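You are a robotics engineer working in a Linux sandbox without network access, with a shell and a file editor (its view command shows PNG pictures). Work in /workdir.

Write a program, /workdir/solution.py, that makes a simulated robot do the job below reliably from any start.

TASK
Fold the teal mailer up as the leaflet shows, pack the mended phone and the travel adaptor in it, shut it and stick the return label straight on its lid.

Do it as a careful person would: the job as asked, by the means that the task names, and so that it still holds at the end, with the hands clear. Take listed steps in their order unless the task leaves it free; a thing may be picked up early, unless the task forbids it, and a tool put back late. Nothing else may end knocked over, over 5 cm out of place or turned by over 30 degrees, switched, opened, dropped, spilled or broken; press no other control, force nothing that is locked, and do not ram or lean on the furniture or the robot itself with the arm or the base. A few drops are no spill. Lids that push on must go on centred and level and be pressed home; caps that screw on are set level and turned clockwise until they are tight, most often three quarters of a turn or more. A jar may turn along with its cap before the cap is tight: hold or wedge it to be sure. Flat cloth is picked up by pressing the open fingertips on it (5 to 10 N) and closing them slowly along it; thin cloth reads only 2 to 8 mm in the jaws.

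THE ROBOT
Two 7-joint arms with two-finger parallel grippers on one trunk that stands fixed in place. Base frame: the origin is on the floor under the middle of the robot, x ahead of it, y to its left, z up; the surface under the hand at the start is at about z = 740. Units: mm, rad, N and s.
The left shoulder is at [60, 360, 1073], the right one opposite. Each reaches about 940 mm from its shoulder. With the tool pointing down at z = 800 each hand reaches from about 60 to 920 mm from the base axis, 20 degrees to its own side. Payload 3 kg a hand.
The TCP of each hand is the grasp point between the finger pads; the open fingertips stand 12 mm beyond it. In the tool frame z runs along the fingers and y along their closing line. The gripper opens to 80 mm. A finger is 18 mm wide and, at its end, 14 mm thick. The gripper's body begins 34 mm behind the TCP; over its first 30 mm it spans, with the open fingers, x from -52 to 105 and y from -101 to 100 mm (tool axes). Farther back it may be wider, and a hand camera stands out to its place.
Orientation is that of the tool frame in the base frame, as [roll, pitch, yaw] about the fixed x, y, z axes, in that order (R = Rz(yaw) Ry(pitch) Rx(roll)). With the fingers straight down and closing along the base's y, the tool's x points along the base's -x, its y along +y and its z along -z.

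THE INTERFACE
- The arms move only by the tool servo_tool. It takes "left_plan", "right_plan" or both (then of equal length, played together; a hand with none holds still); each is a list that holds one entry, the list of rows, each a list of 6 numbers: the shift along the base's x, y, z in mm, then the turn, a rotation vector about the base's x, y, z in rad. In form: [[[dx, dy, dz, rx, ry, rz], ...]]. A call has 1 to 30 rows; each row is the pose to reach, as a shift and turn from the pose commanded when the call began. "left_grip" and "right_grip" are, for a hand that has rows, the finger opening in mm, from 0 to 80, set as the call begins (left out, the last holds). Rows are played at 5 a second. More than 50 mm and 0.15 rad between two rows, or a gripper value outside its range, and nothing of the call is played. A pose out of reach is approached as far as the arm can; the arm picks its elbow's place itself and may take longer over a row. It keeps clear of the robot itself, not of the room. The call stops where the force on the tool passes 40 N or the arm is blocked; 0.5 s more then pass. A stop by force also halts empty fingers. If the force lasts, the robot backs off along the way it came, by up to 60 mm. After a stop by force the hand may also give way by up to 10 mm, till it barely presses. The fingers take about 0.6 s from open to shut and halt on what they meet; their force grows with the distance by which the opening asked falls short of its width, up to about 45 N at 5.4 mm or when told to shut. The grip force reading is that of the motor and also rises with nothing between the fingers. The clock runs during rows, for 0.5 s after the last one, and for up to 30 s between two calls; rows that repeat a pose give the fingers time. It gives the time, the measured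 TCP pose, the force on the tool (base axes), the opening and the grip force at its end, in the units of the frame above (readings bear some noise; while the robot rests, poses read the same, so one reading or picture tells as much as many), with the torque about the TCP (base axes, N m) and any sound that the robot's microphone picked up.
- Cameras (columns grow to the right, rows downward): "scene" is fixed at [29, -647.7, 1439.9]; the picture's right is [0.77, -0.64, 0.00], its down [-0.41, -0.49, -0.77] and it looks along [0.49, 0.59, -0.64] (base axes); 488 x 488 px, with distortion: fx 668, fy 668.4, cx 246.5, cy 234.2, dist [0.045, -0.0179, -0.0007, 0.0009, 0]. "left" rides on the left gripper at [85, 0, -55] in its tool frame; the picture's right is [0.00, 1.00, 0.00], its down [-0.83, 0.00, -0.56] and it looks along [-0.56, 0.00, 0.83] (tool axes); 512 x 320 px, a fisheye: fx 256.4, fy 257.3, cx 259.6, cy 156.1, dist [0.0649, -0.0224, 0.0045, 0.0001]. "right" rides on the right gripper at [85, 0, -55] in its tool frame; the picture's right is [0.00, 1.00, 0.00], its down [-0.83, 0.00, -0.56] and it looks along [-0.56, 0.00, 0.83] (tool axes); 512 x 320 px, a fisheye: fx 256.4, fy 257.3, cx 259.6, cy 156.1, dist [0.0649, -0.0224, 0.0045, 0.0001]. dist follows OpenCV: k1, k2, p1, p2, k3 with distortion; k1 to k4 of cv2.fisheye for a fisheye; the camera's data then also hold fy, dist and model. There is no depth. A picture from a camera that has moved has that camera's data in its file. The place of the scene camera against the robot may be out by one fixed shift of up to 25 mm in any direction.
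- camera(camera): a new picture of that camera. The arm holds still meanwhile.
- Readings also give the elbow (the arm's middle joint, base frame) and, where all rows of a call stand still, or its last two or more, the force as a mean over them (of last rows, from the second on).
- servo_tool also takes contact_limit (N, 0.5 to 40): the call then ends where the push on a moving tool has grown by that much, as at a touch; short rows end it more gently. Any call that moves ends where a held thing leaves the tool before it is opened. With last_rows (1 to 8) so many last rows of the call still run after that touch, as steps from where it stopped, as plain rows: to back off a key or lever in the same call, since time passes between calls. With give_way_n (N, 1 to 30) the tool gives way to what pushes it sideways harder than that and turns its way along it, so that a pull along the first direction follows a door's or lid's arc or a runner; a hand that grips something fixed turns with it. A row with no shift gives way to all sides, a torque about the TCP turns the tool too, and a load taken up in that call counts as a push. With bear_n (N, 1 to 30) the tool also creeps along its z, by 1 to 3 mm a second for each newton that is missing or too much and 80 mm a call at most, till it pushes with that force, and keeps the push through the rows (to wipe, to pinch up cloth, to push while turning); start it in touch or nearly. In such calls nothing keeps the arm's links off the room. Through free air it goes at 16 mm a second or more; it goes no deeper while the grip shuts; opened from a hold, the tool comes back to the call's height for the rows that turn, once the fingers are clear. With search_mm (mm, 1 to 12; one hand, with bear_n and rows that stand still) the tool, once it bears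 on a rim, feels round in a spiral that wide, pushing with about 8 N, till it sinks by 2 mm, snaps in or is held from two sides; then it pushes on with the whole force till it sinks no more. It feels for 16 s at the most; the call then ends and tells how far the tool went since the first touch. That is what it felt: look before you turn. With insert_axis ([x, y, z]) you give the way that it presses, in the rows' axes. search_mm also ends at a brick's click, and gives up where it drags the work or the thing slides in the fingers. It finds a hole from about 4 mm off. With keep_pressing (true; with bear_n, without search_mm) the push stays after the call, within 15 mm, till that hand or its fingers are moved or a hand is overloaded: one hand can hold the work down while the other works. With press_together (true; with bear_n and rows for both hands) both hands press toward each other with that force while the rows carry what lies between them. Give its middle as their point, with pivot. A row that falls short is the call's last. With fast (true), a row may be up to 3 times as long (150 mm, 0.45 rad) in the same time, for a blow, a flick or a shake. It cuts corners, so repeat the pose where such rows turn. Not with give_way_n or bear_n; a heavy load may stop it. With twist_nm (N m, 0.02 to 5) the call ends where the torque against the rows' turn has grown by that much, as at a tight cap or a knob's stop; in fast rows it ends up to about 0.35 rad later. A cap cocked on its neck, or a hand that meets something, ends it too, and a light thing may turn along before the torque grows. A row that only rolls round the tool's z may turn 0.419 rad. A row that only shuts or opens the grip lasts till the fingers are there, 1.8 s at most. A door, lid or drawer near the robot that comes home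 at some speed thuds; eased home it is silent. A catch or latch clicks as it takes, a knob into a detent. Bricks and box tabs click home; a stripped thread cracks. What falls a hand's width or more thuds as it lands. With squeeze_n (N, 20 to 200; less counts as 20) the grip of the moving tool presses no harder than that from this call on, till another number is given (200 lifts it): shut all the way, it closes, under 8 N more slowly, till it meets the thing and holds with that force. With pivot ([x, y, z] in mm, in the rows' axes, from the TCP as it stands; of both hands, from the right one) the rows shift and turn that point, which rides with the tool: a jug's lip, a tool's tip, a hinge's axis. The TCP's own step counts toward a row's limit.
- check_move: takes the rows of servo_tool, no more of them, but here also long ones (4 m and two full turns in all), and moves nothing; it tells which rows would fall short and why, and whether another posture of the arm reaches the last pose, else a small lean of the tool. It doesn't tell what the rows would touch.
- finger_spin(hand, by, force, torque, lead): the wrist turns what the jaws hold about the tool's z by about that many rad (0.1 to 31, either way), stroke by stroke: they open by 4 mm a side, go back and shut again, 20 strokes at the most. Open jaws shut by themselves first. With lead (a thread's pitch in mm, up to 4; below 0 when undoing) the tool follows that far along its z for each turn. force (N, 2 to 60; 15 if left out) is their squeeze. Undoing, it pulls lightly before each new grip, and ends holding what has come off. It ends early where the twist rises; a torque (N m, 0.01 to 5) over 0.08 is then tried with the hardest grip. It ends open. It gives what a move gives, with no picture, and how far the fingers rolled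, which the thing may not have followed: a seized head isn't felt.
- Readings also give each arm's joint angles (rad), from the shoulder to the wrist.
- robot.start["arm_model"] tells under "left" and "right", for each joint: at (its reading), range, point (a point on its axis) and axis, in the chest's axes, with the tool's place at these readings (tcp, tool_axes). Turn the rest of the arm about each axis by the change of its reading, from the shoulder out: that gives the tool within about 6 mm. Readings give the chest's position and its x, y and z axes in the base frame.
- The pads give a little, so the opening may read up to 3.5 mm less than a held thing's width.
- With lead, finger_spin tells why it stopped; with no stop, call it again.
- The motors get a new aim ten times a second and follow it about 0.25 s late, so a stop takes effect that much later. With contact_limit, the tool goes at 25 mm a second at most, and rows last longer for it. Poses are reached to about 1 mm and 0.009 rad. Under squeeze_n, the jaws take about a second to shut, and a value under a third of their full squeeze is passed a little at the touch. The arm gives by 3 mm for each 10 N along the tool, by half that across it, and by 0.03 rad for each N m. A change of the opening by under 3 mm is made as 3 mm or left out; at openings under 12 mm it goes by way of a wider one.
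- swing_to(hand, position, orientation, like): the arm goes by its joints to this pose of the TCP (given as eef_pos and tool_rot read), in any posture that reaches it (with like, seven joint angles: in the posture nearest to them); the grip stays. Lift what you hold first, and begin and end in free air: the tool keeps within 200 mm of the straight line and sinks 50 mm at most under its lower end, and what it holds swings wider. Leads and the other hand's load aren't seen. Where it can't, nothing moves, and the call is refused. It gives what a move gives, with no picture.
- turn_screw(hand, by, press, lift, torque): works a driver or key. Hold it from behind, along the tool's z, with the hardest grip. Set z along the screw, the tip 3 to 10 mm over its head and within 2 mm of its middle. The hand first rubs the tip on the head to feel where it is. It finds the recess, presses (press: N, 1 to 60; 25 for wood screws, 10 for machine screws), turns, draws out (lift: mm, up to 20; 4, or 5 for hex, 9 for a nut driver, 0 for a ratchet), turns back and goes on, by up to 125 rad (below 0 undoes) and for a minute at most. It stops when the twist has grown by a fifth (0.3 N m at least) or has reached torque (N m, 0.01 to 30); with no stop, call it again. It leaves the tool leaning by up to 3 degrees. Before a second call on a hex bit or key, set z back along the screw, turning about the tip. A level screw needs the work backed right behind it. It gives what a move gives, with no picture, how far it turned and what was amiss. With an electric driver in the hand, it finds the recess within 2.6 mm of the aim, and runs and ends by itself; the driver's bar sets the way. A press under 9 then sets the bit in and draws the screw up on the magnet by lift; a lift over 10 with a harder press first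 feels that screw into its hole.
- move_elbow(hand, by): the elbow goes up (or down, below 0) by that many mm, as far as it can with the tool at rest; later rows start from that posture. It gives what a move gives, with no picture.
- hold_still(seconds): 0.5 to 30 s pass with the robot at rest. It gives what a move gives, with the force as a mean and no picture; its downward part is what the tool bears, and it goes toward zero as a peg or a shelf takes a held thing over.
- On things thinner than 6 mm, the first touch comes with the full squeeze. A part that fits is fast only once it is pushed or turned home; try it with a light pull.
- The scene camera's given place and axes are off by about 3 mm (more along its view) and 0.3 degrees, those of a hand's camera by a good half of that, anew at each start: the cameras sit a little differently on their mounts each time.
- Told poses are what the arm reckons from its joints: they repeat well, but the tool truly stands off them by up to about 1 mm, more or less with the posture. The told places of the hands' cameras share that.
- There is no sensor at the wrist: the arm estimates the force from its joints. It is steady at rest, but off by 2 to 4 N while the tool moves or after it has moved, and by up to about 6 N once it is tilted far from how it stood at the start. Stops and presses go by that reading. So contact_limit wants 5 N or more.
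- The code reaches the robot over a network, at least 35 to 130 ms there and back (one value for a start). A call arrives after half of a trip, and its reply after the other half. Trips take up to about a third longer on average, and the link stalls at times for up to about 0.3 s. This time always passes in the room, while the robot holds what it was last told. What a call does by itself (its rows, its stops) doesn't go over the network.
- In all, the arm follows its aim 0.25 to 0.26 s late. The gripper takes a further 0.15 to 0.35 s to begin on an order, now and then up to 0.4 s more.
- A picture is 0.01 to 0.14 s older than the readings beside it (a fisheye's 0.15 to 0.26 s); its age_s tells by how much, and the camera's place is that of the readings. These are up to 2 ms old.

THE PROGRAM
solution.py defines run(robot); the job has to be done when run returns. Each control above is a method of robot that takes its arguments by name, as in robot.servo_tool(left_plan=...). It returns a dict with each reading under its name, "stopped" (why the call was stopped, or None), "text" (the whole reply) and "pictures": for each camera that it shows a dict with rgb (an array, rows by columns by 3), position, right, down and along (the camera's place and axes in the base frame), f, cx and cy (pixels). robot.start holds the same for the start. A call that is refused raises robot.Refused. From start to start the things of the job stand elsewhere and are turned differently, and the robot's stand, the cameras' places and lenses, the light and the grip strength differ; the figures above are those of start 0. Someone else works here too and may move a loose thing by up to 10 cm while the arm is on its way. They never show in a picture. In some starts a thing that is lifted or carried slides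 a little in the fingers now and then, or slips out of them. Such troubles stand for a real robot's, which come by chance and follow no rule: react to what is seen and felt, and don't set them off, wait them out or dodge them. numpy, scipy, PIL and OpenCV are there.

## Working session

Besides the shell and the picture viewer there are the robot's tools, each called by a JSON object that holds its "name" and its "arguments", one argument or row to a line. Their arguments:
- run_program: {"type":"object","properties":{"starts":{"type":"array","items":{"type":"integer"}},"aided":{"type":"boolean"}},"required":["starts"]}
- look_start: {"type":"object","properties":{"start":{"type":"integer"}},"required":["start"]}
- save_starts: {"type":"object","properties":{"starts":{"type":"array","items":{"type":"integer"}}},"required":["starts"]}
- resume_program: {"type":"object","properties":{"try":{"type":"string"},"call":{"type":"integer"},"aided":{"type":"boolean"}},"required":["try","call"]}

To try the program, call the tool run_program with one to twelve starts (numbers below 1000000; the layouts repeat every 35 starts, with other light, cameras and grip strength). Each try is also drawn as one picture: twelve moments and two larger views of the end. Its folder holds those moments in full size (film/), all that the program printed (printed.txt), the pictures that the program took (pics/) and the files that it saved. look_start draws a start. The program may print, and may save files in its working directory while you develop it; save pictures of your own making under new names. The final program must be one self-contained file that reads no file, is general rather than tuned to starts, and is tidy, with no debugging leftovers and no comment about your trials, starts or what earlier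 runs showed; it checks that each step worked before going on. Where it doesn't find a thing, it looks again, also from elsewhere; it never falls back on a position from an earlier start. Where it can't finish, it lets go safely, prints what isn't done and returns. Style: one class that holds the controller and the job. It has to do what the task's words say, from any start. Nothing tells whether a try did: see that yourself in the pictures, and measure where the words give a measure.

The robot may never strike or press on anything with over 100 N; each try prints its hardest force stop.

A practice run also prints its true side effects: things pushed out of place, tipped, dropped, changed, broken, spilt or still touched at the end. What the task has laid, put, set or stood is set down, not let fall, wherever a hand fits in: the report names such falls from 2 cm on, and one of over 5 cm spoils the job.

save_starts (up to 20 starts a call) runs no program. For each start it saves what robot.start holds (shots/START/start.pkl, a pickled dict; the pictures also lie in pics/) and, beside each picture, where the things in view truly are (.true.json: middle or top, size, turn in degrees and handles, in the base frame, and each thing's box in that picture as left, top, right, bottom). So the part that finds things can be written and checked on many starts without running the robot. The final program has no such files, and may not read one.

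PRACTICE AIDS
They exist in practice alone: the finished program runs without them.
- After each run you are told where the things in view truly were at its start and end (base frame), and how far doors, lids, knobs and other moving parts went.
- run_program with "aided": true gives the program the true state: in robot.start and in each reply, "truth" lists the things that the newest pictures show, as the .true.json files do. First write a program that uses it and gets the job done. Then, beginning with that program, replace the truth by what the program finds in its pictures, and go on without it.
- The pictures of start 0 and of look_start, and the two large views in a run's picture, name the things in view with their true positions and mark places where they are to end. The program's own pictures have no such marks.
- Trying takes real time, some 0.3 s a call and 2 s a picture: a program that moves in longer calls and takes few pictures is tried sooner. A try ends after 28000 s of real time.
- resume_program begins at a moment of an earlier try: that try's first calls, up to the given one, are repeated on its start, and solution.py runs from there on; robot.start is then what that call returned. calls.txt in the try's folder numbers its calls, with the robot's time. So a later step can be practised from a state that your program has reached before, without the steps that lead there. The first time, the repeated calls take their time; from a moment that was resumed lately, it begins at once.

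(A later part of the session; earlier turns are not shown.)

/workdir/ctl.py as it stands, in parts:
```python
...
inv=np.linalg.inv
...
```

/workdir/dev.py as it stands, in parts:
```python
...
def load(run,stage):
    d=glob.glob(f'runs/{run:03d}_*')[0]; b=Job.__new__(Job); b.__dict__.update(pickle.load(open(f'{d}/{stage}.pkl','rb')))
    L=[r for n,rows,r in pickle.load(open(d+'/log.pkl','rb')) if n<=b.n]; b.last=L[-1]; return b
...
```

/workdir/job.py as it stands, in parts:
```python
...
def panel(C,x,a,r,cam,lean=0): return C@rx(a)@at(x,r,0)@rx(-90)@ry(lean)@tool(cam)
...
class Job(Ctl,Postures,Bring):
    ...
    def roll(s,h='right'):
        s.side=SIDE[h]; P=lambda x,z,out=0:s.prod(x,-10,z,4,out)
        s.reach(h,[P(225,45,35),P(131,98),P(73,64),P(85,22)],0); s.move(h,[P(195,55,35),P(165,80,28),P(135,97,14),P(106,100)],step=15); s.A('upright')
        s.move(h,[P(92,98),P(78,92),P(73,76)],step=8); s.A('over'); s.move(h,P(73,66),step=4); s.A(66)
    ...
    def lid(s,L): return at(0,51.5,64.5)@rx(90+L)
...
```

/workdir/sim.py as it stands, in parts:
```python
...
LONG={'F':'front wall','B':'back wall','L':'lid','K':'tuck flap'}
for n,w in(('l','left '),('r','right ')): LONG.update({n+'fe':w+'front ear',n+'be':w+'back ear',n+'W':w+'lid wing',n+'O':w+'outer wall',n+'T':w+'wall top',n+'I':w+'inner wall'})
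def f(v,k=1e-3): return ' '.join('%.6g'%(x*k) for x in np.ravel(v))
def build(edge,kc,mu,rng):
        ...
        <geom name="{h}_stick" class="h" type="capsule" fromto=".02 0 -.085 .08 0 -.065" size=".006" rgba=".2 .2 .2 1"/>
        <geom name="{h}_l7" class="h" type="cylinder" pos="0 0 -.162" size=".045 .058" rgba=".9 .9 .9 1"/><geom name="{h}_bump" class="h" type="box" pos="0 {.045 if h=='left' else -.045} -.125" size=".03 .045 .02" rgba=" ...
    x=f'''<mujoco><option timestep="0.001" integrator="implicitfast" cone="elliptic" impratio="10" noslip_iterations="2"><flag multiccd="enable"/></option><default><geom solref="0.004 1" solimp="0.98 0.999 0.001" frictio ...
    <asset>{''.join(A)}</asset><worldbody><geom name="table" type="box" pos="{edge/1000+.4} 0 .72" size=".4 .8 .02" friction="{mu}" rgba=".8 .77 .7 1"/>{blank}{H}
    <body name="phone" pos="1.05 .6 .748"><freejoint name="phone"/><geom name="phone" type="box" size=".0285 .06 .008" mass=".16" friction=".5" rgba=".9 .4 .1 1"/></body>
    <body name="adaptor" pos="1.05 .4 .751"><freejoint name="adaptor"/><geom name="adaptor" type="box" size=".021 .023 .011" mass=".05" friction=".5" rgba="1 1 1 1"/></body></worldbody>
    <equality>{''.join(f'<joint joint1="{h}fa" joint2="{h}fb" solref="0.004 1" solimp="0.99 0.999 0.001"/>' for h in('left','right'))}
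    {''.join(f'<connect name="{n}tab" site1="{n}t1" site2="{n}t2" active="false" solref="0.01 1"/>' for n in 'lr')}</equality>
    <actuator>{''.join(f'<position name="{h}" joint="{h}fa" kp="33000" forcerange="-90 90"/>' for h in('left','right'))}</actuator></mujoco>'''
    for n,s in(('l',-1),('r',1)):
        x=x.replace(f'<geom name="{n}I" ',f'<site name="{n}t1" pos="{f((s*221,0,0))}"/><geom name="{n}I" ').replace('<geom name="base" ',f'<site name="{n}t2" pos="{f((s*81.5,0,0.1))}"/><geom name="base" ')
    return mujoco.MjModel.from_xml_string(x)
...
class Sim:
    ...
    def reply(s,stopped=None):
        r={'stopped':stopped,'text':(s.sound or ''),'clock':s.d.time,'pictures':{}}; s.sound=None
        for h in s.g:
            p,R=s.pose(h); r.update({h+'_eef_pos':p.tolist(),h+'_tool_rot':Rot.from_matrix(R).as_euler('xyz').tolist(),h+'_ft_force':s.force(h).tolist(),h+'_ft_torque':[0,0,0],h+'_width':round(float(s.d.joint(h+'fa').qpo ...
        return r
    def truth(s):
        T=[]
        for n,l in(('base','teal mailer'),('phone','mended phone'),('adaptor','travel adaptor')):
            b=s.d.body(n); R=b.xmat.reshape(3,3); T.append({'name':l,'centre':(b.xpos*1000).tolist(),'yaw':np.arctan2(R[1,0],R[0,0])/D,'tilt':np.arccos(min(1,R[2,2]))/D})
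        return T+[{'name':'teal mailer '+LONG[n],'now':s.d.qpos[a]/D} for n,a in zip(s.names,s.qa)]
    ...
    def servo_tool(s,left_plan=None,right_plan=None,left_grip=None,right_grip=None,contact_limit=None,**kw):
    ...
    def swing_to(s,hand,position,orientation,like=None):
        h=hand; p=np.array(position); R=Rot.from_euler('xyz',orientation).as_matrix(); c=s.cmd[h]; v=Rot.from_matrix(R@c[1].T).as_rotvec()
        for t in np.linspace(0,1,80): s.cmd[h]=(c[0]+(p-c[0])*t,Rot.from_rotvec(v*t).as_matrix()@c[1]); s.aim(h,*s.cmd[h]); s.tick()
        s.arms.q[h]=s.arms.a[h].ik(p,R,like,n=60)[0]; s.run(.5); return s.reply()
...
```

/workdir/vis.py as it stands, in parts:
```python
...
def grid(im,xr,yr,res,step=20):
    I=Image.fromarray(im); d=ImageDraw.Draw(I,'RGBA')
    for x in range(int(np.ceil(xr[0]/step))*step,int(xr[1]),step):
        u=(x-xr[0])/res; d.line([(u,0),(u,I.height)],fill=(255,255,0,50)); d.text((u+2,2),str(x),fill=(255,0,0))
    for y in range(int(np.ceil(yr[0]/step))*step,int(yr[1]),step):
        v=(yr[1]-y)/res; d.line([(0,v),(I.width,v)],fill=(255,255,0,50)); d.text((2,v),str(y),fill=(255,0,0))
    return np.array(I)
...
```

View /workdir/v/a.png

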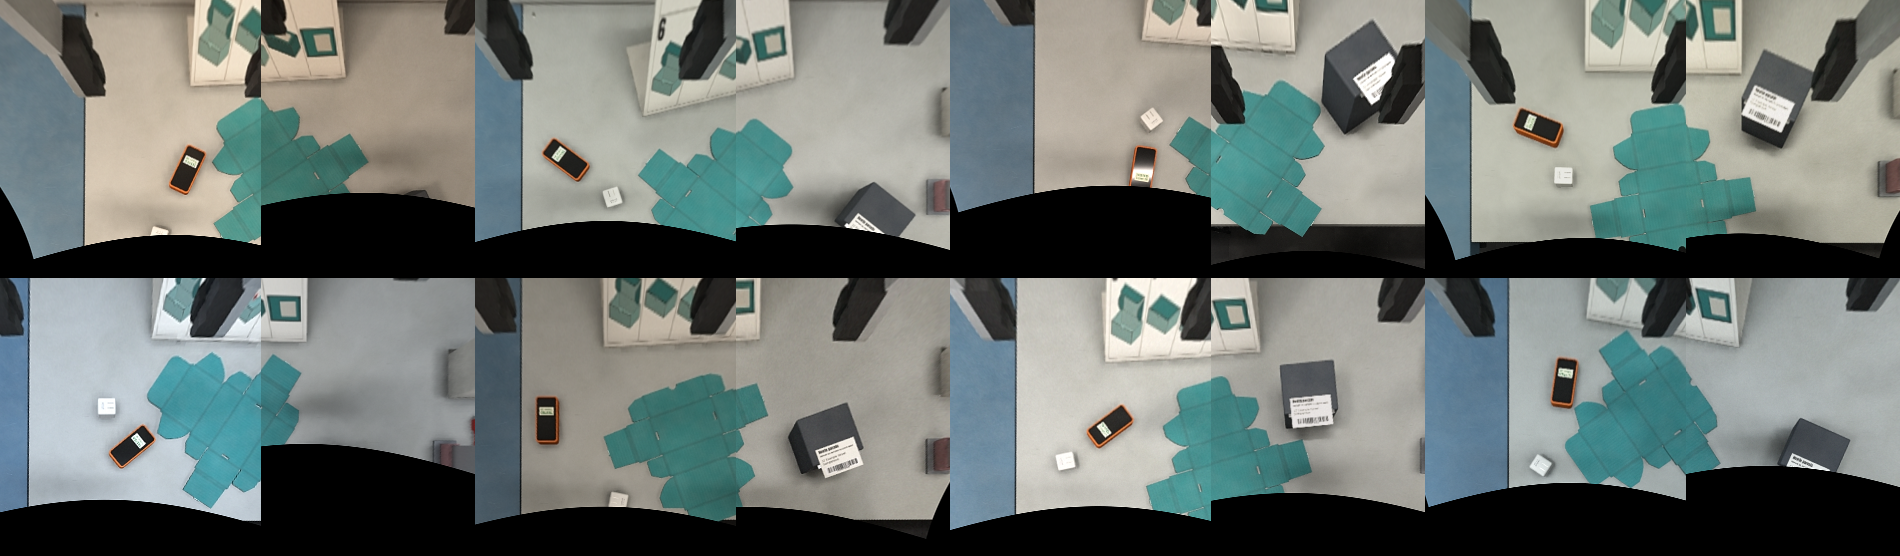

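```bash
mkdir -p /workdir/src && cd /workdir && cat > src/a_head.py <<'E'
"""Folds the teal mailer, packs the phone and the adaptor, shuts it and sticks the label on.

Lengths are in mm and angles in degrees. Poses are 4 x 4 matrices. The mailer's own frame has
its origin on the table under the middle of its base, x to its right and y toward its lid.
"""
from types import SimpleNamespace

import cv2
import numpy as np
from numpy.linalg import inv, norm
from scipy.ndimage import map_coordinates
from scipy.spatial.transform import Rotation

SIDE = {'left': -1, 'right': 1}
OTHER = {'left': 'right', 'right': 'left'}


def vec(*values):
    return np.array(values, float)


def sind(angle):
    return np.sin(np.radians(angle))


def cosd(angle):
    return np.cos(np.radians(angle))


def wrap(angle):
    return (angle + 180) % 360 - 180


def at(x=0, y=0, z=0):
    pose = np.eye(4)
    pose[:3, 3] = x, y, z
    return pose


def turn(rotation_vector):
    pose = np.eye(4)
    pose[:3, :3] = cv2.Rodrigues(np.radians(vec(*rotation_vector)))[0]
    return pose


def rx(angle):
    return turn((angle, 0, 0))


def ry(angle):
    return turn((0, angle, 0))


def rz(angle):
    return turn((0, 0, angle))


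def flat(x, y, yaw):
    return at(x, y) @ rz(yaw)


def yaw_of(pose):
    return np.degrees(np.arctan2(pose[..., 1, 0], pose[..., 0, 0]))


def apply(pose, points):
    """Carries 2D or 3D points by a pose, or by a stack of poses."""
    n = np.shape(points)[-1]
    moved = points @ np.swapaxes(pose[..., :n, :n], -1, -2)
    return moved + (pose[:n, 3] if pose.ndim == 2 else pose[:, None, :n, 3])


def step_to(a, b):
    """The shift and the turn (a rotation vector in rad) that lead from pose a to pose b."""
    spin = Rotation.from_matrix(b[:3, :3] @ a[:3, :3].T).as_rotvec()
    return np.r_[b[:3, 3] - a[:3, 3], spin]


def between(a, b, share):
    step = step_to(a, b) * share
    pose = turn(np.degrees(step[3:])) @ a
    pose[:3, 3] = a[:3, 3] + step[:3]
    return pose


def tool(camera, tilt=0):
    """Fingers down with the camera toward this azimuth; tilt raises the view to that side."""
    return rz(camera - 180) @ ry(tilt) @ np.diag([-1.0, 1, -1, 1])


def put(point, attitude, spot=(0, 0, 12)):
    """The tool pose that brings a spot of the hand (the fingertips) to a point."""
    return at(*point[:3]) @ attitude @ at(*-vec(*spot))


def mirror(pose, side):
    """A tool pose at the mailer's right, or its mirror image at the left."""
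    return np.diag([side, 1, 1, 1.0]) @ pose @ np.diag([1, side, 1, 1.0])


def loop(corners, step=6):
    """Points along a polygon, counterclockwise."""
    corners = np.array(corners, float)
    if cv2.contourArea(corners.astype(np.float32), True) < 0:
        corners = corners[::-1]
    return np.vstack([np.linspace(a, b, int(norm(b - a) / step) + 2)[:-1]
                      for a, b in zip(corners, np.roll(corners, -1, 0))])


def rect(x0, x1, y0, y1):
    return [(x0, y0), (x1, y0), (x1, y1), (x0, y1)]


def rounded(hx, hy, r):
    return [((hx - r) * np.sign(cosd(q + 45)) + r * cosd(q + a),
             (hy - r) * np.sign(sind(q + 45)) + r * sind(q + a))
            for q in range(0, 360, 90) for a in (0, 45, 90)]


def raised(points, z):
    return np.c_[points, np.full(len(points), z)]


def gap(points, pose, half):
    """How far points lie outside a rectangle on the table (below 0 inside it)."""
    q = np.abs(apply(inv(pose), points)) - half
    return norm(np.maximum(q, 0), axis=-1) + np.minimum(q.max(-1), 0)


def blank_panels():
    """Each panel of the blank: its parent, a point and the axis of its crease, its outline."""
    def both(half):
        return half + [(-x, y) for x, y in half[::-1]]

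    ear = [(84.9, 54.7), (129, 54.7), (132.4, 58), (132.4, 97), (106.5, 111.3), (84.9, 113)]
    wing = [(76.9, 117), (85, 118), (100, 126), (115, 141), (130, 160), (130, 189), (76.9, 206)]
    inner = [(158.1, -48.5), (219.5, -45.5), (219.5, 45.5), (158.1, 48.5)]
    panels = {
        'base': (None, (0, 0), (0, 0), rect(-88.3, 88.3, -51.5, 51.5)),
        'front': ('base', (0, -51.5), (-1, 0),
                  both([(85, -51.5), (85, -114), (11, -114), (8, -106), (2, -103)])),
        'back': ('base', (0, 51.5), (1, 0), rect(-85, 85, 51.5, 114.5)),
        'lid': ('back', (0, 114.5), (1, 0), rect(-77, 77, 114.5, 214.1)),
        'flap': ('lid', (0, 214.1), (1, 0),
                 both([(71.5, 214.1), (71.5, 245), (68, 257), (59, 266.5), (46, 270)]))}
    for hand, side in SIDE.items():
        for name, parent, crease, outline in (
                ('front ear', 'front', 84.9, np.multiply(ear, (1, -1))),
                ('back ear', 'back', 84.9, ear),
                ('wing', 'lid', 76.9, wing),
                ('outer', 'base', 88.3, rect(88.3, 151.3, -53, 53)),
                ('top', hand + ' outer', 151.3, rect(151.3, 158.1, -48.5, 48.5)),
                ('inner', hand + ' top', 158.1, inner)):
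            panels[f'{hand} {name}'] = (parent, (side * crease, 0), (0, -side),
                                        np.multiply(outline, (side, 1)))
    return {name: (parent, vec(*point, 0), vec(*axis, 0), loop(outline))
            for name, (parent, point, axis, outline) in panels.items()}


PANELS = blank_panels()
BLANK = np.vstack([panel[3] for panel in PANELS.values()])
# The loose things: half sizes, corner radius, height of the top, and the colour they show by.
THINGS = {'phone': (vec(28.5, 60), 8, 16, 'orange'),
          'adaptor': (vec(21, 23), 4, 22, 'bright'),
          'label': (vec(44, 32), 1, 75.3, 'bright')}


class Trouble(Exception):
    """A step did not work."""


class MailerJob:
E
cat > src/c_eyes.py <<'E'
    # ---------------------------------------------------------------- pictures

    def hand_balls(self, hand, own):
        """Balls (middle and radius) that wrap a hand, and its arm unless it is the viewer's."""
        half = self.last[hand + '_width'] / 2
        balls = [(0, side * (half + y), z, r) for side in (-1, 1)
                 for y, z, r in ((7, 4, 14), (10, -12, 17), (13, -28, 20))]
        balls += [(0, y, z, 35) for y in range(-75, 76, 25) for z in (-60, -95)]
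        if not own:
            balls += [(85, 0, -55, 28), (50, 0, -70, 20), (-37, 0, -55, 26),
                      (0, 0, -150, 75), (0, 0, -210, 75)]
        balls = np.array(balls, float)
        balls[:, :3] = apply(self.pose(hand), balls[:, :3])
        arm = self.arm_balls(hand, np.array([self.last[hand + '_joint angles']]))[0]
        return balls if own else np.vstack([balls, raised(arm, 80)])

    def view_of(self, hand, picture):
        """A picture as colour maps, balanced on the grey of the table, with its camera."""
        rgb = np.asarray(picture['rgb'], np.float32)
        grey = (np.ptp(rgb, axis=2) < 0.28 * rgb.max(2)) & (rgb.max(2) > 80)
        white = np.median(rgb[grey], 0) if grey.sum() > 500 else rgb.mean()
        red, green, blue = np.moveaxis(rgb / white, 2, 0)
        camera = at(*picture['position'])
        camera[:3, :3] = np.array([picture[axis] for axis in ('right', 'down', 'along')]).T
        return SimpleNamespace(
            hand=hand, camera=camera, dist=picture['dist'],
            focal=vec(picture['f'], picture['fy']), middle=vec(picture['cx'], picture['cy']),
            balls=np.vstack([self.hand_balls(h, h == hand) for h in SIDE]),
            maps={'teal': green - red - 2 * np.maximum(blue - green - 0.03, 0),
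                  'orange': red - green, 'dark': 1 - blue, 'bright': (red + green + blue) / 3})

    def picture(self, hand):
        return self.view_of(hand, self.robot.camera(camera=hand)['pictures'][hand])

    def project(self, view, points):
        p = apply(inv(view.camera @ self.mount[view.hand]), points)
        r = norm(p[:, :2], axis=1) + 1e-9
        angle = np.arctan2(r, p[:, 2])
        angle = np.minimum(angle, 1.5)
        bent = angle * np.polyval([*view.dist[::-1], 1], angle ** 2)
        return view.middle + view.focal * p[:, :2] * (bent / r)[:, None]

    def in_sight(self, view, points):
        """Which points lie in the picture and are not hidden by the robot."""
        pixels = self.project(view, points)
        seen = ((pixels > 4) & (pixels < vec(*view.maps['teal'].shape[::-1]) - 5)).all(1)
        rays = points[seen] - view.camera[:3, 3]
        length = norm(rays, axis=1, keepdims=True)
        middles = view.balls[:, :3] - view.camera[:3, 3]
        ahead = rays / length @ middles.T
        nearest = np.clip(ahead, 0, length)
        miss = (middles ** 2).sum(1) - 2 * nearest * ahead + nearest ** 2
        seen[seen] = (miss > view.balls[:, 3] ** 2).all(1)
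        return seen

    def sample(self, views, colour, points):
        """A colour at points in space, blended over the views; nan where none shows them."""
        total, weight = np.zeros((2, len(points)))
        for view in views:
            share = self.in_sight(view, points) / norm(points - view.camera[:3, 3], axis=1) ** 8
            pixels = self.project(view, points)
            total += share * map_coordinates(view.maps[colour], pixels.T[::-1], order=1)
            weight += share
        return total / np.where(weight > 0, weight, np.nan)

    def chart(self, views, colour, height):
        """The colour over the chart of the table, at a height above it."""
        points = raised(self.grid.reshape(-1, 2), self.table + height)
        return self.sample(views, colour, points).reshape(self.grid.shape[:2])

    def match(self, chart, weights, radius, yaws):
        """The pose at which a pattern (weights by points in its frame) fits a chart best."""
        span = np.arange(-(radius // self.CELL), radius // self.CELL + 1) * self.CELL
        patch = np.stack(np.meshgrid(span, span, indexing='ij'), -1)
        chart = np.nan_to_num(chart).astype(np.float32)
        best = (-np.inf, None)
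        for yaw in yaws:
            kernel = weights(apply(rz(-yaw), patch)).astype(np.float32)
            score = cv2.filter2D(chart, -1, kernel, borderType=cv2.BORDER_CONSTANT)
            cell = np.unravel_index(score.argmax(), score.shape)
            if score[cell] > best[0]:
                best = score[cell], at(z=self.table) @ flat(*self.grid[cell], yaw)
        return best

    def cover(self, view, faces):
        """Where the faces that are turned to the camera lie in the picture, in half pixels."""
        mask = np.zeros(np.multiply(view.maps['teal'].shape, 2), np.uint8)
        loops = [self.project(view, face).astype(np.float32) for face in faces]
        facing = [cv2.contourArea(points, True) < 0 for points in loops]
        for points, shown in zip(loops, facing):
            if shown:
                cv2.fillPoly(mask, [np.round(points * 16).astype(np.int32)], 1, shift=3)
        return mask, loops, facing

    def edges(self, view, faces, colour, reach):
        """Seeks the outline of the faces in a picture, up to reach pixels from where it should be.

        Gives the points' numbers, the outward normals, the offsets found and the share found.
        """
        mask, loops, facing = self.cover(view, faces)
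        mask = cv2.morphologyEx(mask, cv2.MORPH_CLOSE, np.ones((5, 5), np.uint8))
        tangents = np.vstack([np.roll(p, -1, 0) - np.roll(p, 1, 0) for p in loops])
        normals = tangents[:, ::-1] * (-1, 1) / (norm(tangents, axis=1, keepdims=True) + 1e-9)
        pixels = np.vstack(loops)

        def profile(image, offsets, scale=1):
            spots = pixels[:, None] + normals[:, None] * offsets[:, None]
            return map_coordinates(image, (spots * scale).T[::-1], order=1, mode='nearest').T

        covered = profile(mask, vec(-2, 1.5, 3.5), 2)
        index = np.flatnonzero(np.repeat(facing, [len(p) for p in loops])
                               & (covered == (1, 0, 0)).all(1)
                               & self.in_sight(view, np.vstack(faces)))
        pixels, normals = pixels[index], normals[index]
        offsets = np.arange(-reach - 2, reach + 2.1, 0.5)
        values = profile(view.maps[colour], offsets)
        fall = np.maximum(values[:, :-4] - values[:, 4:], 0)
        offsets, rows = offsets[2:-2], np.arange(len(index))
        likely = fall * np.exp(-(offsets / reach) ** 2 / 2)
        if colour == 'teal':
            likely *= np.clip(1.5 - values[:, 4:] / (fall + 1e-3), 0, 1)
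        peak = likely[:, 2:-2].argmax(1) + 2
        near = peak[:, None] + np.arange(-2, 3)
        weight = fall[rows[:, None], near] ** 2 + 1e-9
        found = (weight * offsets[near]).sum(1) / weight.sum(1)
        good = likely[rows, peak] > 0.06
        return index[good], normals[good], found[good], len(index)

    def fit(self, views, model, spread, colour, reaches=(16, 12, 8, 5, 4, 3, 3)):
        """Fits model(x), a list of faces, to its outline in the views; x is 0 +- spread.

        Gives x, the share of the outline that lies where it should, and the doubt left in x.
        """
        x, prior = np.zeros(len(spread)), np.diag(1 / np.square(spread))
        for reach in reaches:
            faces = model(x)
            found = [self.edges(view, faces, colour, reach) for view in views]

            def outward(state):
                points = np.vstack(model(state))
                return np.concatenate([(self.project(view, points[index]) * normals).sum(1)
                                       for view, (index, normals, _, _) in zip(views, found)])

            now = outward(x)
            slopes = np.array([(outward(x + d) - now) / 0.05 for d in np.eye(len(x)) * 0.05]).T
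            offsets, change = np.concatenate([f[2] for f in found]), np.zeros(len(x))
            for _ in range(6):
                miss = offsets - slopes @ change
                weighted = slopes.T / (1 + (miss / (reach / 4)) ** 2) ** 2 / reach
                known = weighted @ slopes + prior
                change = np.linalg.solve(known, weighted @ offsets - prior @ x)
            x = x + change
        model(x)
        share = (np.abs(miss) < 1.5).sum() / max(sum(f[3] for f in found), 20)
        return x, share, np.sqrt(np.diag(inv(known)))

    # ---------------------------------------------------------------- finding things

    @staticmethod
    def mailer_faces(pose, folds):
        """Both faces of each panel, with the creases folded by these angles."""
        poses, faces = {None: pose @ at(z=1.5)}, []
        for name, (parent, point, axis, outline) in PANELS.items():
            poses[name] = poses[parent] @ at(*point) @ turn(axis * folds.get(name, 0)) @ at(*-point)
            faces += [apply(poses[name], raised(outline, 1.5)),
                      apply(poses[name], raised(outline[::-1], -1.5))]
        return faces

    def find_blank(self, views):
        """The pose of the flat blank, wherever it lies, or None."""
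        mask = np.zeros((601, 601), np.uint8)
        for face in self.mailer_faces(at(300, 300), {}):
            cv2.fillPoly(mask, [face[:, 1::-1].round().astype(np.int32)], 1)
        pattern = 2.0 * mask - cv2.dilate(mask, np.ones((41, 41), np.uint8))
        chart = np.clip(self.chart(views, 'teal', 3) / 0.1 - 1.3, -1, 1)
        _, pose = self.match(chart, lambda p: map_coordinates(pattern, (p + 300).T, order=0).T,
                             300, range(0, 360, 5))
        x, share, _ = self.fit(views, lambda x: self.mailer_faces(pose @ flat(*x), {})[::2],
                               (20, 20, 5), 'teal')
        return pose @ flat(*x) if share > 0.5 else None

    def calibrate(self, views):
        """Finds how each camera sits on its mount, from views of the flat blank from all round."""
        def model(x):
            for hand, part in zip(SIDE, x[3:].reshape(2, 6)):
                self.mount[hand] = at(*part[:3]) @ turn(part[3:])
            return self.mailer_faces(self.box @ flat(*x[:3]), {})[::2]

        spread = (5, 5, 2) + (2, 2, 2, 0.2, 0.2, 0.2) * 2
        self.box = self.box @ flat(*self.fit(views, model, spread, 'teal', (6, 4, 3, 3))[0][:3])

    def find_thing(self, name, views, base=0, within=None):
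        """The pose of the phone, the adaptor or the label, or None if the views don't show it.

        It lies base above the table, and within a mask of the chart if one is given.
        """
        half, radius, height, colour = THINGS[name]
        chart = self.chart(views, colour, base + height)

        def band(p, low, high, middle=np.eye(4), size=half):
            inside = (gap(p, middle, size) > low) & (gap(p, middle, size) <= high)
            return inside / inside.sum()

        if name == 'phone':
            chart, yaws, least = np.clip(chart / 0.3, 0, 1), range(0, 180, 6), 0.25

            def weights(p):
                return band(p, -4, 1) - band(p, -99, -9) - band(p, 14, 24)
        elif name == 'label':
            chart, yaws, least = np.clip(chart - 0.8, -0.4, 0.3), range(-180, 1, 5), 0.25

            def weights(p):
                feeder = band(p, -99, -3, at(0, 51), vec(60, 59)) * (gap(p, np.eye(4), half) > 4)
                return band(p, -99, -2) - feeder / feeder.sum()
        else:
            plain = (chart > 0.55) & (self.chart(views, 'teal', base + height) < 0.08)
            level = cv2.blur(np.where(plain, chart, 0), (41, 41))
            level /= cv2.blur(plain * 1.0, (41, 41)) + 1e-6
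            chart = np.where(plain, np.clip(chart / (level + 1e-6) - 1, -0.1, 0.3), 0)
            yaws, least = range(0, 180, 10), 0.07

            def weights(p):
                return band(p, -99, -2) - band(p, 3, 14)
        if within is not None:
            chart = np.where(within, chart, 0)
        score, pose = self.match(chart, weights, 130 if name == 'label' else 90, yaws)
        self.note = score
        return self.fit_thing(name, views, pose @ at(z=base)) if score > least else None

    def fit_thing(self, name, views, pose):
        half, radius, height, colour = THINGS[name]
        outline = loop(rounded(*half, radius), 3)
        levels = (height, 2) if name == 'phone' else (height,)
        x, share, _ = self.fit(
            views, lambda x: [apply(pose @ flat(*x), raised(outline, z)) for z in levels],
            (5, 5, 8), 'dark' if name == 'phone' else colour, (6, 5, 4, 3, 3))
        self.share = share
        return pose @ flat(*x) if share > 0.45 else None

E
cat > t_vis.py <<'E'
import pickle,sys,time; from truth import truth
src=open('src/a_head.py').read()+open('src/c_eyes.py').read()+'''
    CELL=3
    def __init__(self,start):
        self.last=start; self.mount={h:np.eye(4) for h in SIDE}; self.table=740
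        self.grid=np.stack(np.meshgrid(np.arange(200,1000,3.),np.arange(-600,750,3.),indexing='ij'),-1)
    def pose(self,h):
        T=at(*self.last[h+'_eef_pos']); T[:3,:3]=Rotation.from_euler('xyz',self.last[h+'_tool_rot']).as_matrix(); return T
    def arm_balls(self,h,Q): return np.array([[[0,0,2000.]]])
'''
exec(src); np.set_printoptions(precision=1,suppress=True,linewidth=200)
def err(P,t,m=360):
    if P is None or t is None: return '   none   ' if t else '(no truth)' if P is None else '(FOUND?)'
    return '%4.1f %4.1f %4.1f'%(*(P[:2,3]-t['centre'][:2]),(yaw_of(P)-t['yaw']+m/2)%m-m/2)
if __name__=='__main__':
  for k in range(int(sys.argv[1]),int(sys.argv[2])):
    st=pickle.load(open(f'shots/{k}/start.pkl','rb')); T=truth(k); j=MailerJob(st); t0=time.time(); V=[j.view_of(h,st['pictures'][h]) for h in SIDE]
    o=f"{k:2d} blank {err(j.find_blank(V),T.get('teal mailer'))}"
    for n,l,m in(('phone','mended phone',180),('adaptor','travel adaptor',90),('label','return label',360)):
        j.share=0; w=(j.grid[...,0]<870)&((j.grid[...,1]>100)&(j.grid[...,1]<560) if n!='label' else j.grid[...,1]<0)
        if n=='adaptor' and P is not None: w&=gap(j.grid,P,THINGS['phone'][0])>8
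        P=j.find_thing(n,V,within=w); o+=f" | {n[:2]} {err(P,T.get(l),m)} s{j.note:.2f} q{j.share:.2f}"
    print(o,f'{time.time()-t0:.0f}s')
E
python3 t_vis.py 0 35
```

```text
 0 blank -0.9 -2.4  0.2 | ph -2.6 -1.6 -0.6 s0.78 q0.73 | ad    none    s0.18 q0.43 | la    none    s0.33 q0.25 3s
 1 blank -0.6 -3.7  0.6 | ph -2.4 -4.2 -0.2 s0.76 q0.80 | ad -2.9 -5.4 -0.5 s0.28 q0.99 | la    none    s0.40 q0.02 3s
 2 blank -2.3 -4.0  0.1 | ph -5.4 -3.7  0.1 s0.84 q0.83 | ad -4.2 -2.1 -0.7 s0.35 q0.86 | la -1.5 -2.4 -0.2 s0.58 q1.00 3s
 3 blank  0.2 -2.8 -0.2 | ph -2.3 -3.5  0.1 s0.76 q0.78 | ad    none    s0.13 q0.29 | la  0.4 -4.0  0.6 s0.43 q1.00 3s
 4 blank -2.2  1.1  0.6 | ph -4.2  0.8  0.2 s0.85 q0.85 | ad -1.9  2.1  0.6 s0.30 q0.82 | la    none    s0.37 q0.15 3s
 5 blank -0.9 -1.8 -0.7 | ph -4.0 -1.7  0.1 s0.57 q0.92 | ad -2.2 -1.9 -0.1 s0.36 q0.91 | la    none    s0.48 q0.39 3s
 6 blank -0.6 -1.7 -0.4 | ph -2.2 -2.2  1.5 s0.80 q0.97 | ad -2.2  0.1 -1.4 s0.35 q0.98 | la -0.0 -1.6 -0.3 s0.52 q1.00 2s
 7 blank  0.3 -1.1 -0.1 | ph -0.9 -1.0  0.4 s0.71 q0.96 | ad -0.7 -0.6  0.5 s0.32 q1.00 | la  1.2 -1.0 -0.4 s0.51 q1.00 3s
 8 blank -0.9 -0.9 -0.5 | ph -0.3 -0.1  0.5 s0.83 q0.87 | ad  0.9 -2.6  0.5 s0.24 q0.62 | la -0.2 -1.3  0.1 s0.56 q1.00 2s
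 9 blank -1.3 -2.6  0.4 | ph -1.1 -2.5 -0.2 s0.86 q0.84 | ad -1.4 -2.3 -1.5 s0.30 q1.00 | la -0.6  0.0  0.2 s0.49 q0.97 3s
10 blank -1.1 -3.9 -0.2 | ph -2.8 -5.7 -2.5 s0.82 q0.86 | ad -2.2 -2.7  0.6 s0.35 q0.94 | la  0.5 -2.5 -0.2 s0.57 q1.00 3s
11 blank  0.1 -0.0  0.3 | ph -0.9 -2.3  0.2 s0.64 q0.94 | ad  0.4 -1.9  1.0 s0.36 q0.95 | la  2.2 -0.8  0.5 s0.61 q1.00 3s
12 blank -0.0 -1.2  0.0 | ph  1.1  0.0 -1.1 s0.69 q0.98 | ad  0.6 -0.8 -2.4 s0.30 q1.00 | la  0.0 -2.7  0.4 s0.52 q0.89 3s
13 blank -1.3 -1.3  0.4 | ph -2.4 -5.7 -0.2 s0.77 q0.65 | ad -2.3 -1.7 -0.4 s0.17 q1.00 | la    none    s0.28 q0.16 3s
14 blank -0.8  0.9  0.2 | ph -3.6  0.2 -0.1 s0.83 q0.76 | ad -2.2  1.0  0.4 s0.35 q0.98 | la  0.8  0.6  0.1 s0.38 q1.00 3s
15 blank -0.4  0.6  0.2 | ph -0.6 -1.7 -0.4 s0.79 q0.74 | ad -0.3  0.5  2.3 s0.34 q0.83 | la -0.2 -2.0  0.8 s0.55 q1.00 2s
16 blank  0.6  0.5 -0.1 | ph -6.4 -2.6  0.9 s0.80 q0.72 | ad -2.6  0.4 -1.6 s0.35 q0.76 | la -2.7  2.3  0.3 s0.52 q0.84 2s
17 blank -3.0  0.8  0.0 | ph -3.8 -0.8  0.1 s0.78 q0.85 | ad -3.6 -0.2  2.8 s0.29 q0.98 | la 293.8 -388.5 -100.0 s0.28 q0.66 2s
18 blank -1.6  0.3  0.5 | ph -2.1 -1.7 -0.4 s0.73 q0.88 | ad  2.0  0.1  0.7 s0.37 q0.77 | la  1.1  0.2  0.2 s0.56 q1.00 2s
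19 blank -0.4  0.7 -0.7 | ph -1.7 -1.9  0.2 s0.85 q0.76 | ad -0.5  1.0  0.1 s0.37 q0.67 | la  0.6  1.3 -0.1 s0.57 q0.98 2s
20 blank  0.5  1.1  0.0 | ph -1.1 -0.1  0.6 s0.73 q0.78 | ad -1.3  2.3 -1.8 s0.31 q0.83 | la  0.3  0.2  0.4 s0.57 q1.00 2s
21 blank -0.3 -3.1 -0.0 | ph  0.1 -2.6 -0.1 s0.84 q0.81 | ad -3.0 -2.6  1.4 s0.36 q0.92 | la    none    s0.33 q0.24 2s
22 blank  0.4 -0.7  0.4 | ph  0.2 -1.3 -0.4 s0.86 q0.86 | ad -1.5 -0.8  0.8 s0.30 q0.82 | la  0.4  4.2 -0.5 s0.38 q1.00 2s
23 blank  0.1 -1.3 -0.2 | ph -1.7 -4.9  0.4 s0.75 q0.93 | ad  0.3 -0.7  5.2 s0.35 q0.74 | la  0.9 -1.7  0.0 s0.58 q1.00 2s
24 blank  2.4  1.5  0.2 | ph  0.6 -0.3 -0.0 s0.79 q0.79 | ad  1.0  0.2 -4.3 s0.35 q1.00 | la -0.7  1.9  0.1 s0.63 q1.00 2s
25 blank  1.3 -1.8  0.4 | ph -1.0 -1.3 -0.4 s0.79 q0.81 | ad -0.3 -2.0 -0.2 s0.30 q0.98 | la  1.9 -1.6 -0.2 s0.54 q1.00 3s
26 blank -1.3 -1.2  0.0 | ph -2.0  0.2  0.4 s0.83 q0.69 | ad -3.1 -1.1  1.3 s0.34 q1.00 | la -1.7  1.6 -0.2 s0.56 q0.99 2s
27 blank -1.0  2.5 -0.2 | ph -1.2  1.7 -0.4 s0.84 q0.81 | ad -2.4  0.7 -1.1 s0.32 q1.00 | la -0.4 -2.9  0.0 s0.41 q1.00 2s
28 blank -2.3 -1.6 -0.4 | ph -2.2 -4.3 -0.3 s0.60 q0.92 | ad -0.5 -0.7 -1.0 s0.23 q1.00 | la  1.9  0.4  0.3 s0.58 q0.97 2s
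29 blank  0.2  0.6  0.0 | ph -0.6 -2.2  0.4 s0.81 q0.78 | ad -3.0  1.1 -2.5 s0.31 q1.00 | la  1.0 -4.3  0.1 s0.57 q1.00 2s
30 blank -0.7 -1.5  0.1 | ph    none    s0.00 q0.00 | ad -2.7 -2.3  0.0 s0.35 q0.92 | la  0.9 -1.5  0.6 s0.54 q1.00 2s
31 blank -1.2  1.3  0.2 | ph -0.4  0.7 -0.4 s0.31 q1.00 | ad -0.8 -4.4  0.1 s0.33 q0.52 | la    none    s0.30 q0.15 2s
32 blank  3.2 -3.1  0.4 | ph  1.8 -2.9 -0.3 s0.84 q0.94 | ad  1.7  1.1  0.4 s0.34 q0.65 | la  3.0 -1.4  0.1 s0.37 q1.00 2s
33 blank -0.9  0.9  0.1 | ph -0.4 -0.8  0.4 s0.81 q0.90 | ad -0.4  1.4  0.3 s0.32 q0.97 | la  0.1 -1.8 -0.0 s0.39 q1.00 2s
34 blank -0.5 -2.0 -0.0 | ph -3.4 -2.5 -1.6 s0.68 q0.93 | ad -5.1 -2.0 11.1 s0.22 q0.93 | la -0.3 -1.1  0.5 s0.56 q0.92 3s
```

```bash
cd /workdir && cat > t_vis2.py <<'E'
from t_vis import *
for off in(0,-0.5):
    R={n:[] for n in('blank','phone','adaptor','label')}
    for k in range(35):
        st=pickle.load(open(f'shots/{k}/start.pkl','rb')); T=truth(k); j=MailerJob(st); V=[j.view_of(h,st['pictures'][h]) for h in SIDE]
        for v in V: v.middle=v.middle+off
        P=lambda t:at(*t['centre'][:2],740)@rz(t['yaw'])
        p=P(T['teal mailer']); x,sh,_=j.fit(V,lambda x:j.mailer_faces(p@flat(*x),{})[::2],(20,20,5),'teal'); R['blank'].append([*((p@flat(*x)-p)[:2,3]),x[2],x[0],x[1],sh*10])
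        for n,l in(('phone','mended phone'),('adaptor','travel adaptor'),('label','return label')):
            if l in T:
                p=P(T[l]); q=j.fit_thing(n,V,p)
                if q is not None and j.share>.7: R[n].append([*((q-p)[:2,3]),yaw_of(inv(p)@q),*(inv(p)@q)[:2,3],j.share*10])
    for n,r in R.items(): print(off,n,len(r),'mean',np.mean(r,0),'sd',np.std(r,0))
E
python3 t_vis2.py
```

```text
0 blank 35 mean [-0.5 -0.9  0.   0.3 -0.3  8.7] sd [1.2 1.7 0.3 1.6 1.6 1. ]
0 phone 32 mean [-1.5 -1.6 -0.1 -0.1  0.2  8.5] sd [1.6 1.5 0.5 2.3 2.2 0.8]
0 adaptor 31 mean [-1.4 -0.8  0.  -0.  -0.   9.3] sd [1.5 1.5 0.5 1.9 1.9 0.8]
0 label 30 mean [ 0.3 -0.8  0.1  0.7  0.4  9.9] sd [1.1 1.8 0.3 1.8 1.1 0.3]
-0.5 blank 35 mean [ 0.4 -0.   0.1  0.   0.1  8.7] sd [1.2 1.6 0.3 1.5 1.5 1.1]
-0.5 phone 30 mean [-0.6 -0.6  0.  -0.1  0.3  8.6] sd [1.7 1.6 0.5 1.7 1.8 0.8]
-0.5 adaptor 31 mean [-0.7 -0.1  0.  -0.3 -0.1  9.5] sd [1.3 1.5 0.4 1.6 1.3 0.7]
-0.5 label 30 mean [ 1.1 -0.2  0.1  0.2  1.1  9.8] sd [1.1 1.8 0.3 1.8 1.  0.3]
```

```bash
cd /workdir && sed -i "s/middle=vec(picture\['cx'\], picture\['cy'\]),/\n            middle=vec(picture['cx'], picture['cy']) - 0.5,/" src/c_eyes.py && sed -i 's/ *$//' src/c_eyes.py && cat > src/b_arms.py <<'E'
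    """Controls the robot and does the job."""

    TABLE = 740
    CELL = 3

    def __init__(self, robot):
        self.robot = robot
        self.last = robot.start
        self.arm_model = robot.start.get('arm_model')
        self.chest = at(*robot.start['chest position'])
        self.chest[:3, :3] = np.transpose(robot.start['chest axes'])
        self.aim = {hand: self.pose(hand) for hand in SIDE}
        self.mount = {hand: np.eye(4) for hand in SIDE}
        self.grid = np.stack(np.meshgrid(np.arange(200.0, 1050, self.CELL),
                                         np.arange(-600.0, 780, self.CELL), indexing='ij'), -1)
        self.box = at(z=self.TABLE)
        self.folds = {}
        self.things = {}
        self.travel_height = 950
        self.clicked = False

    # ---------------------------------------------------------------- moving

    def pose(self, hand):
        pose = at(*self.last[hand + '_eef_pos'])
        pose[:3, :3] = Rotation.from_euler('xyz', self.last[hand + '_tool_rot']).as_matrix()
        return pose

    def here(self, hand):
        """The pose that a hand was last sent to, in the mailer's frame."""
        return inv(self.box) @ self.aim[hand]

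    def force(self, hand):
        return vec(*self.last[hand + '_ft_force'])

    def width(self, hand):
        return self.last[hand + '_width']

    def rows_along(self, paths, step, turn_step):
        """Cuts the hands' paths into rows that keep in step and slow down at the end."""
        count = max(len(path) for path in paths.values())
        paths = {hand: [self.aim[hand]] + path + path[-1:] * (count - len(path))
                 for hand, path in paths.items()}
        legs = np.array([[step_to(a, b) for a, b in zip(path, path[1:])]
                         for path in paths.values()])
        lengths = norm(legs[..., :3], axis=2).max(0)
        angles = np.degrees(norm(legs[..., 3:], axis=2).max(0))
        cost = np.maximum(np.maximum(lengths / step, angles / turn_step), 1e-6)
        marks = np.r_[0, np.cumsum(cost)]
        tail = vec(0, 0.12, 0.42, 1.02) if lengths[-1] / cost[-1] > 12 else vec(0)
        tail = marks[-1] - tail[tail < marks[-1]][::-1]
        rows = []
        for mark in np.r_[np.linspace(0, tail[0], int(tail[0] - 1e-6) + 2)[1:-1], tail]:
            leg = min(np.searchsorted(marks, mark, 'right') - 1, count - 1)
            rows.append({hand: between(path[leg], path[leg + 1], (mark - marks[leg]) / cost[leg])
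                         for hand, path in paths.items()})
        return rows

    def go(self, paths, grips=None, step=45, turn_step=8, hold=0, frame=None, load=False,
           **options):
        """Moves hands through poses (in the mailer's frame unless another is given).

        With load, the call's stop for a thing that has left the jaws raises Trouble.
        """
        frame = self.box if frame is None else frame
        paths = {hand: list(frame @ np.reshape(path, (-1, 4, 4))) for hand, path in paths.items()}
        rows = self.rows_along(paths, step, turn_step)
        rows += rows[-1:] * hold
        restarts = 0
        while rows:
            count = 20 if len(rows) > 30 else len(rows)
            plans = {hand: np.array([step_to(self.aim[hand], row[hand]) for row in rows[:count]])
                     for hand in paths}
            far = np.max([norm(plan[:, 3:], axis=1) for plan in plans.values()], 0) > 2.9
            count = max(far.argmax(), 1) if far.any() else count
            self.last = self.robot.servo_tool(
                **{hand + '_plan': [plan[:count].tolist()] for hand, plan in plans.items()},
                **{hand + '_grip': grip for hand, grip in (grips or {}).items()}, **options)
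            stopped, short = self.last['stopped'], 'out of reach' in self.last['text']
            self.clicked |= 'click' in self.last['text']
            for hand in paths:
                astray = stopped or short or 'bear_n' in options
                self.aim[hand] = self.pose(hand) if astray else rows[count - 1][hand]
            misses = [max(norm(step_to(self.aim[hand], row[hand]) * vec(1, 1, 1, 90, 90, 90))
                          for hand in paths) for row in rows[:count]]
            if stopped and 'held thing' in stopped and not load and restarts < 4:
                restarts, count = restarts + 1, np.argmin(misses)
            elif stopped and 'contact_limit' in options:
                return
            elif stopped or (short and misses[-1] > 4):
                raise Trouble(stopped or 'a pose is out of reach')
            rows = rows[count:]

    def move(self, hand, path, grip=None, **options):
        self.go({hand: path}, None if grip is None else {hand: grip}, **options)

    def jaws(self, hand, grip, hold=3):
        self.move(hand, self.here(hand), grip, hold=hold)

    def lift(self, hand, by, grip=None, **options):
        self.move(hand, at(z=by) @ self.here(hand), grip, **options)

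    def withdraw(self, hand, by):
        self.move(hand, self.here(hand) @ at(z=-by))

    def rise(self, hand, height):
        if self.aim[hand][2, 3] < height - 1:
            self.lift(hand, height - self.aim[hand][2, 3])

    # ---------------------------------------------------------------- postures

    def links(self, hand, joints):
        """For many sets of joint angles: the tool's place and axes, the joints' points and axes."""
        model, points, axes = self.arm_model[hand], [], []
        chain = np.tile(self.chest, (len(joints), 1, 1))
        for angle, rest, point, axis in zip(joints.T, model['at'], np.array(model['point']),
                                            np.array(model['axis'])):
            points.append(chain[:, :3, :3] @ point + chain[:, :3, 3])
            axes.append(chain[:, :3, :3] @ axis)
            link = np.tile(np.eye(4), (len(joints), 1, 1))
            link[:, :3, :3] = Rotation.from_rotvec(np.outer(angle - rest, axis)).as_matrix()
            link[:, :3, 3] = point - link[:, :3, :3] @ point
            chain = chain @ link
        return (chain[:, :3, :3] @ model['tcp'] + chain[:, :3, 3],
                chain[:, :3, :3] @ np.transpose(model['tool_axes']),
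                np.stack(points, 1), np.stack(axes, 1))

    def track(self, hand, joints, pose, rounds):
        """Draws many sets of joint angles toward a tool pose; gives them and their misses."""
        for _ in range(rounds):
            place, attitude, points, axes = self.links(hand, joints)
            miss = np.c_[(pose[:3, 3] - place) / 400,
                         Rotation.from_matrix(pose[:3, :3] @ attitude.swapaxes(1, 2)).as_rotvec()]
            effect = np.concatenate([np.cross(axes, place[:, None] - points) / 400, axes], 2)
            damped = effect.swapaxes(1, 2) @ effect + 1e-3 * np.eye(6)
            change = (effect @ np.linalg.solve(damped, miss[..., None]))[..., 0]
            joints = joints + change / np.maximum(1, np.abs(change).max(1, keepdims=True) / 0.4)
        return joints, norm(miss, axis=1)

    def arm_balls(self, hand, joints):
        """Middles of balls along an arm from its elbow to its hand."""
        place, attitude, points, axes = self.links(hand, joints)
        elbow, wrist, along = points[:, 3], points[:, 4], attitude[:, :, 2]
        return np.stack([elbow, (elbow + wrist) / 2, (elbow + 3 * wrist) / 4, wrist,
                         wrist - 70 * axes[:, 5], wrist - 45 * axes[:, 5] + (elbow - wrist) / 3,
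                         place - 235 * along, place - 150 * along], 1)

    def posture_for(self, hand, path):
        """The joint angles from which an arm follows a path best, and their score.

        They keep off the joints' ends, the other arm and the table, with the elbow outside.
        """
        low, high = np.transpose(self.arm_model[hand]['range'])
        now = vec(*self.last[hand + '_joint angles'])
        scatter = np.random.default_rng(0).normal(0, 1, (150, 7)) * (1, 0.6, 1, 0.2, 0.9, 0.5, 1.6)
        joints = np.vstack([now, vec(0.3, 0.2, 0.1, 2.2, 0, 0.7, -0.7) + scatter])
        joints = self.track(hand, joints, path[0], 30)[0]
        first = joints = (joints - (low + high) / 2 + np.pi) % (2 * np.pi) - np.pi + (low + high) / 2
        other = self.arm_balls(OTHER[hand], np.array([self.last[OTHER[hand] + '_joint angles']]))[0]
        margin, outside, free = (np.full(len(joints), enough) for enough in (0.4, 330.0, 60.0))
        for a, b in zip(path[:1] + path, path):
            step = step_to(a, b)
            count = int(max(norm(step[:3]) / 40, np.degrees(norm(step[3:])) / 8)) + 1
            for k in range(count):
                joints, miss = self.track(hand, joints, between(a, b, (k + 1) / count), 3)
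                balls = self.arm_balls(hand, joints)
                room = np.minimum(joints - low - 0.35 * np.eye(7)[3], high - joints).min(1)
                margin = np.minimum(margin, room - 20 * np.maximum(miss - 0.005, 0))
                sideways = -SIDE[hand] * balls[:, 0, 1]
                outside = np.min([outside, sideways, 880 - sideways, balls[:, 0, 2] - 850], 0)
                free = np.min([free, norm(balls[:, :, None] - other, axis=3).min((1, 2)) - 110,
                               balls[:, :6, 2].min(1) - self.TABLE - 65], 0)
        score = margin + outside / 600 + free / 100 - 0.03 * norm(first - now, axis=1)
        return first[score.argmax()], score.max()

    def reach(self, hand, path, grip=None, height=None, frame=None):
        """Takes a hand from above to the first pose of a path, in a posture that suits all of it."""
        height = height or self.travel_height
        path = list((self.box if frame is None else frame) @ np.array(path))
        top = at(z=max(height - path[0][2, 3], 0)) @ path[0]
        self.rise(hand, height)
        for out in (0, 100, 200, 50, 150):
            stage = at(0, -SIDE[hand] * out, out / 4) @ top
            posture, _ = self.posture_for(hand, [stage, top] + path)
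            try:
                self.last = self.robot.swing_to(
                    hand=hand, position=stage[:3, 3].tolist(), like=posture.tolist(),
                    orientation=Rotation.from_matrix(stage[:3, :3]).as_euler('xyz').tolist())
            except self.robot.Refused:
                continue
            self.aim[hand] = self.pose(hand)
            if self.last['stopped']:
                raise Trouble(self.last['stopped'])
            break
        self.move(hand, [top, path[0]], grip, frame=np.eye(4))

    def home(self, hand):
        """Puts a hand out of the way on its own side."""
        y = self.box[1, 3] / 2 - SIDE[hand] * 300
        self.reach(hand, [at(540, y, 980) @ tool(180)], frame=np.eye(4))

E
sed -i 's/self\.table/self.TABLE/g' src/c_eyes.py; sed -i 's/self.table=740/self.TABLE=740/' t_vis.py; grep -rh "held thing" runs/*/printed.txt | sort | uniq -c | sort -rn | head -5 | cut -c1-330; grep -h "held\b\|shut" runs/05[89]*/printed.txt runs/06[45]*/printed.txt | cut -c1-60 | head -14
```

```text
      2    # 188 ['stopped in row 6 (right hand): the held thing left the tool; the commanded pose is now the measured one']
      1 HALT stopped in row 8 (right hand): the held thing left the tool; the commanded pose is now the measured one olution.py", line 359, in take
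      1 HALT stopped in row 6 (right hand): the held thing left the tool; the commanded pose is now the measured one lution.py", line 267, in latch
      1 HALT stopped in row 3 (right hand): the held thing left the tool; the commanded pose is now the measured one olution.py", line 345, in shut
      1    # 474 ['stopped in row 8 (right hand): the held thing left the tool; the commanded pose is now the measured one']
[44] held lF2w0 rF7w3 F=87 | base [3. 2. 2.] yaw -90.0 t0
[72] shut lF3w3 rF8w3 B=68 F=90 | base [2. 0. 2.] yaw -90.0 
[87] shut lF3w3 rF10w3 F=90 lfe=84 lW=-16 | base [2. 1. 2.] 
[102] held lF3w3 rF7w3 B=71 F=90 lbe=81 lfe=84 | base [2. 0.
[112] shut lF3w3 rF2w3 B=71 F=89 lbe=81 lfe=84 | base [0. 0.
[113] shut lF2w3 rF3w3 B=71 F=90 lbe=81 lfe=84 | base [0. 0.
[128] shut lF3w3 rF2w3 F=90 lbe=81 lfe=84 rfe=82 rW=-17 | ba
[155] held lF2w3 rF1w3 B=71 F=89 lbe=81 lfe=84 rbe=84 rfe=85
   # 188 ['stopped in row 6 (right hand): the held thing lef
HALT stopped in row 6 (right hand): the held thing left the 
[218] held lF2w58 rF1w3 B=91 F=89 lbe=73 lfe=74 rbe=90 rfe=8
[274] shut lF3w57 rF1w3 B=89 F=90 lfe=89 lI=93 lO=90 lT=87 L
[291] shut lF3w0 rF1w3 B=89 F=90 lfe=89 lI=93 lO=90 lT=87 L=
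```

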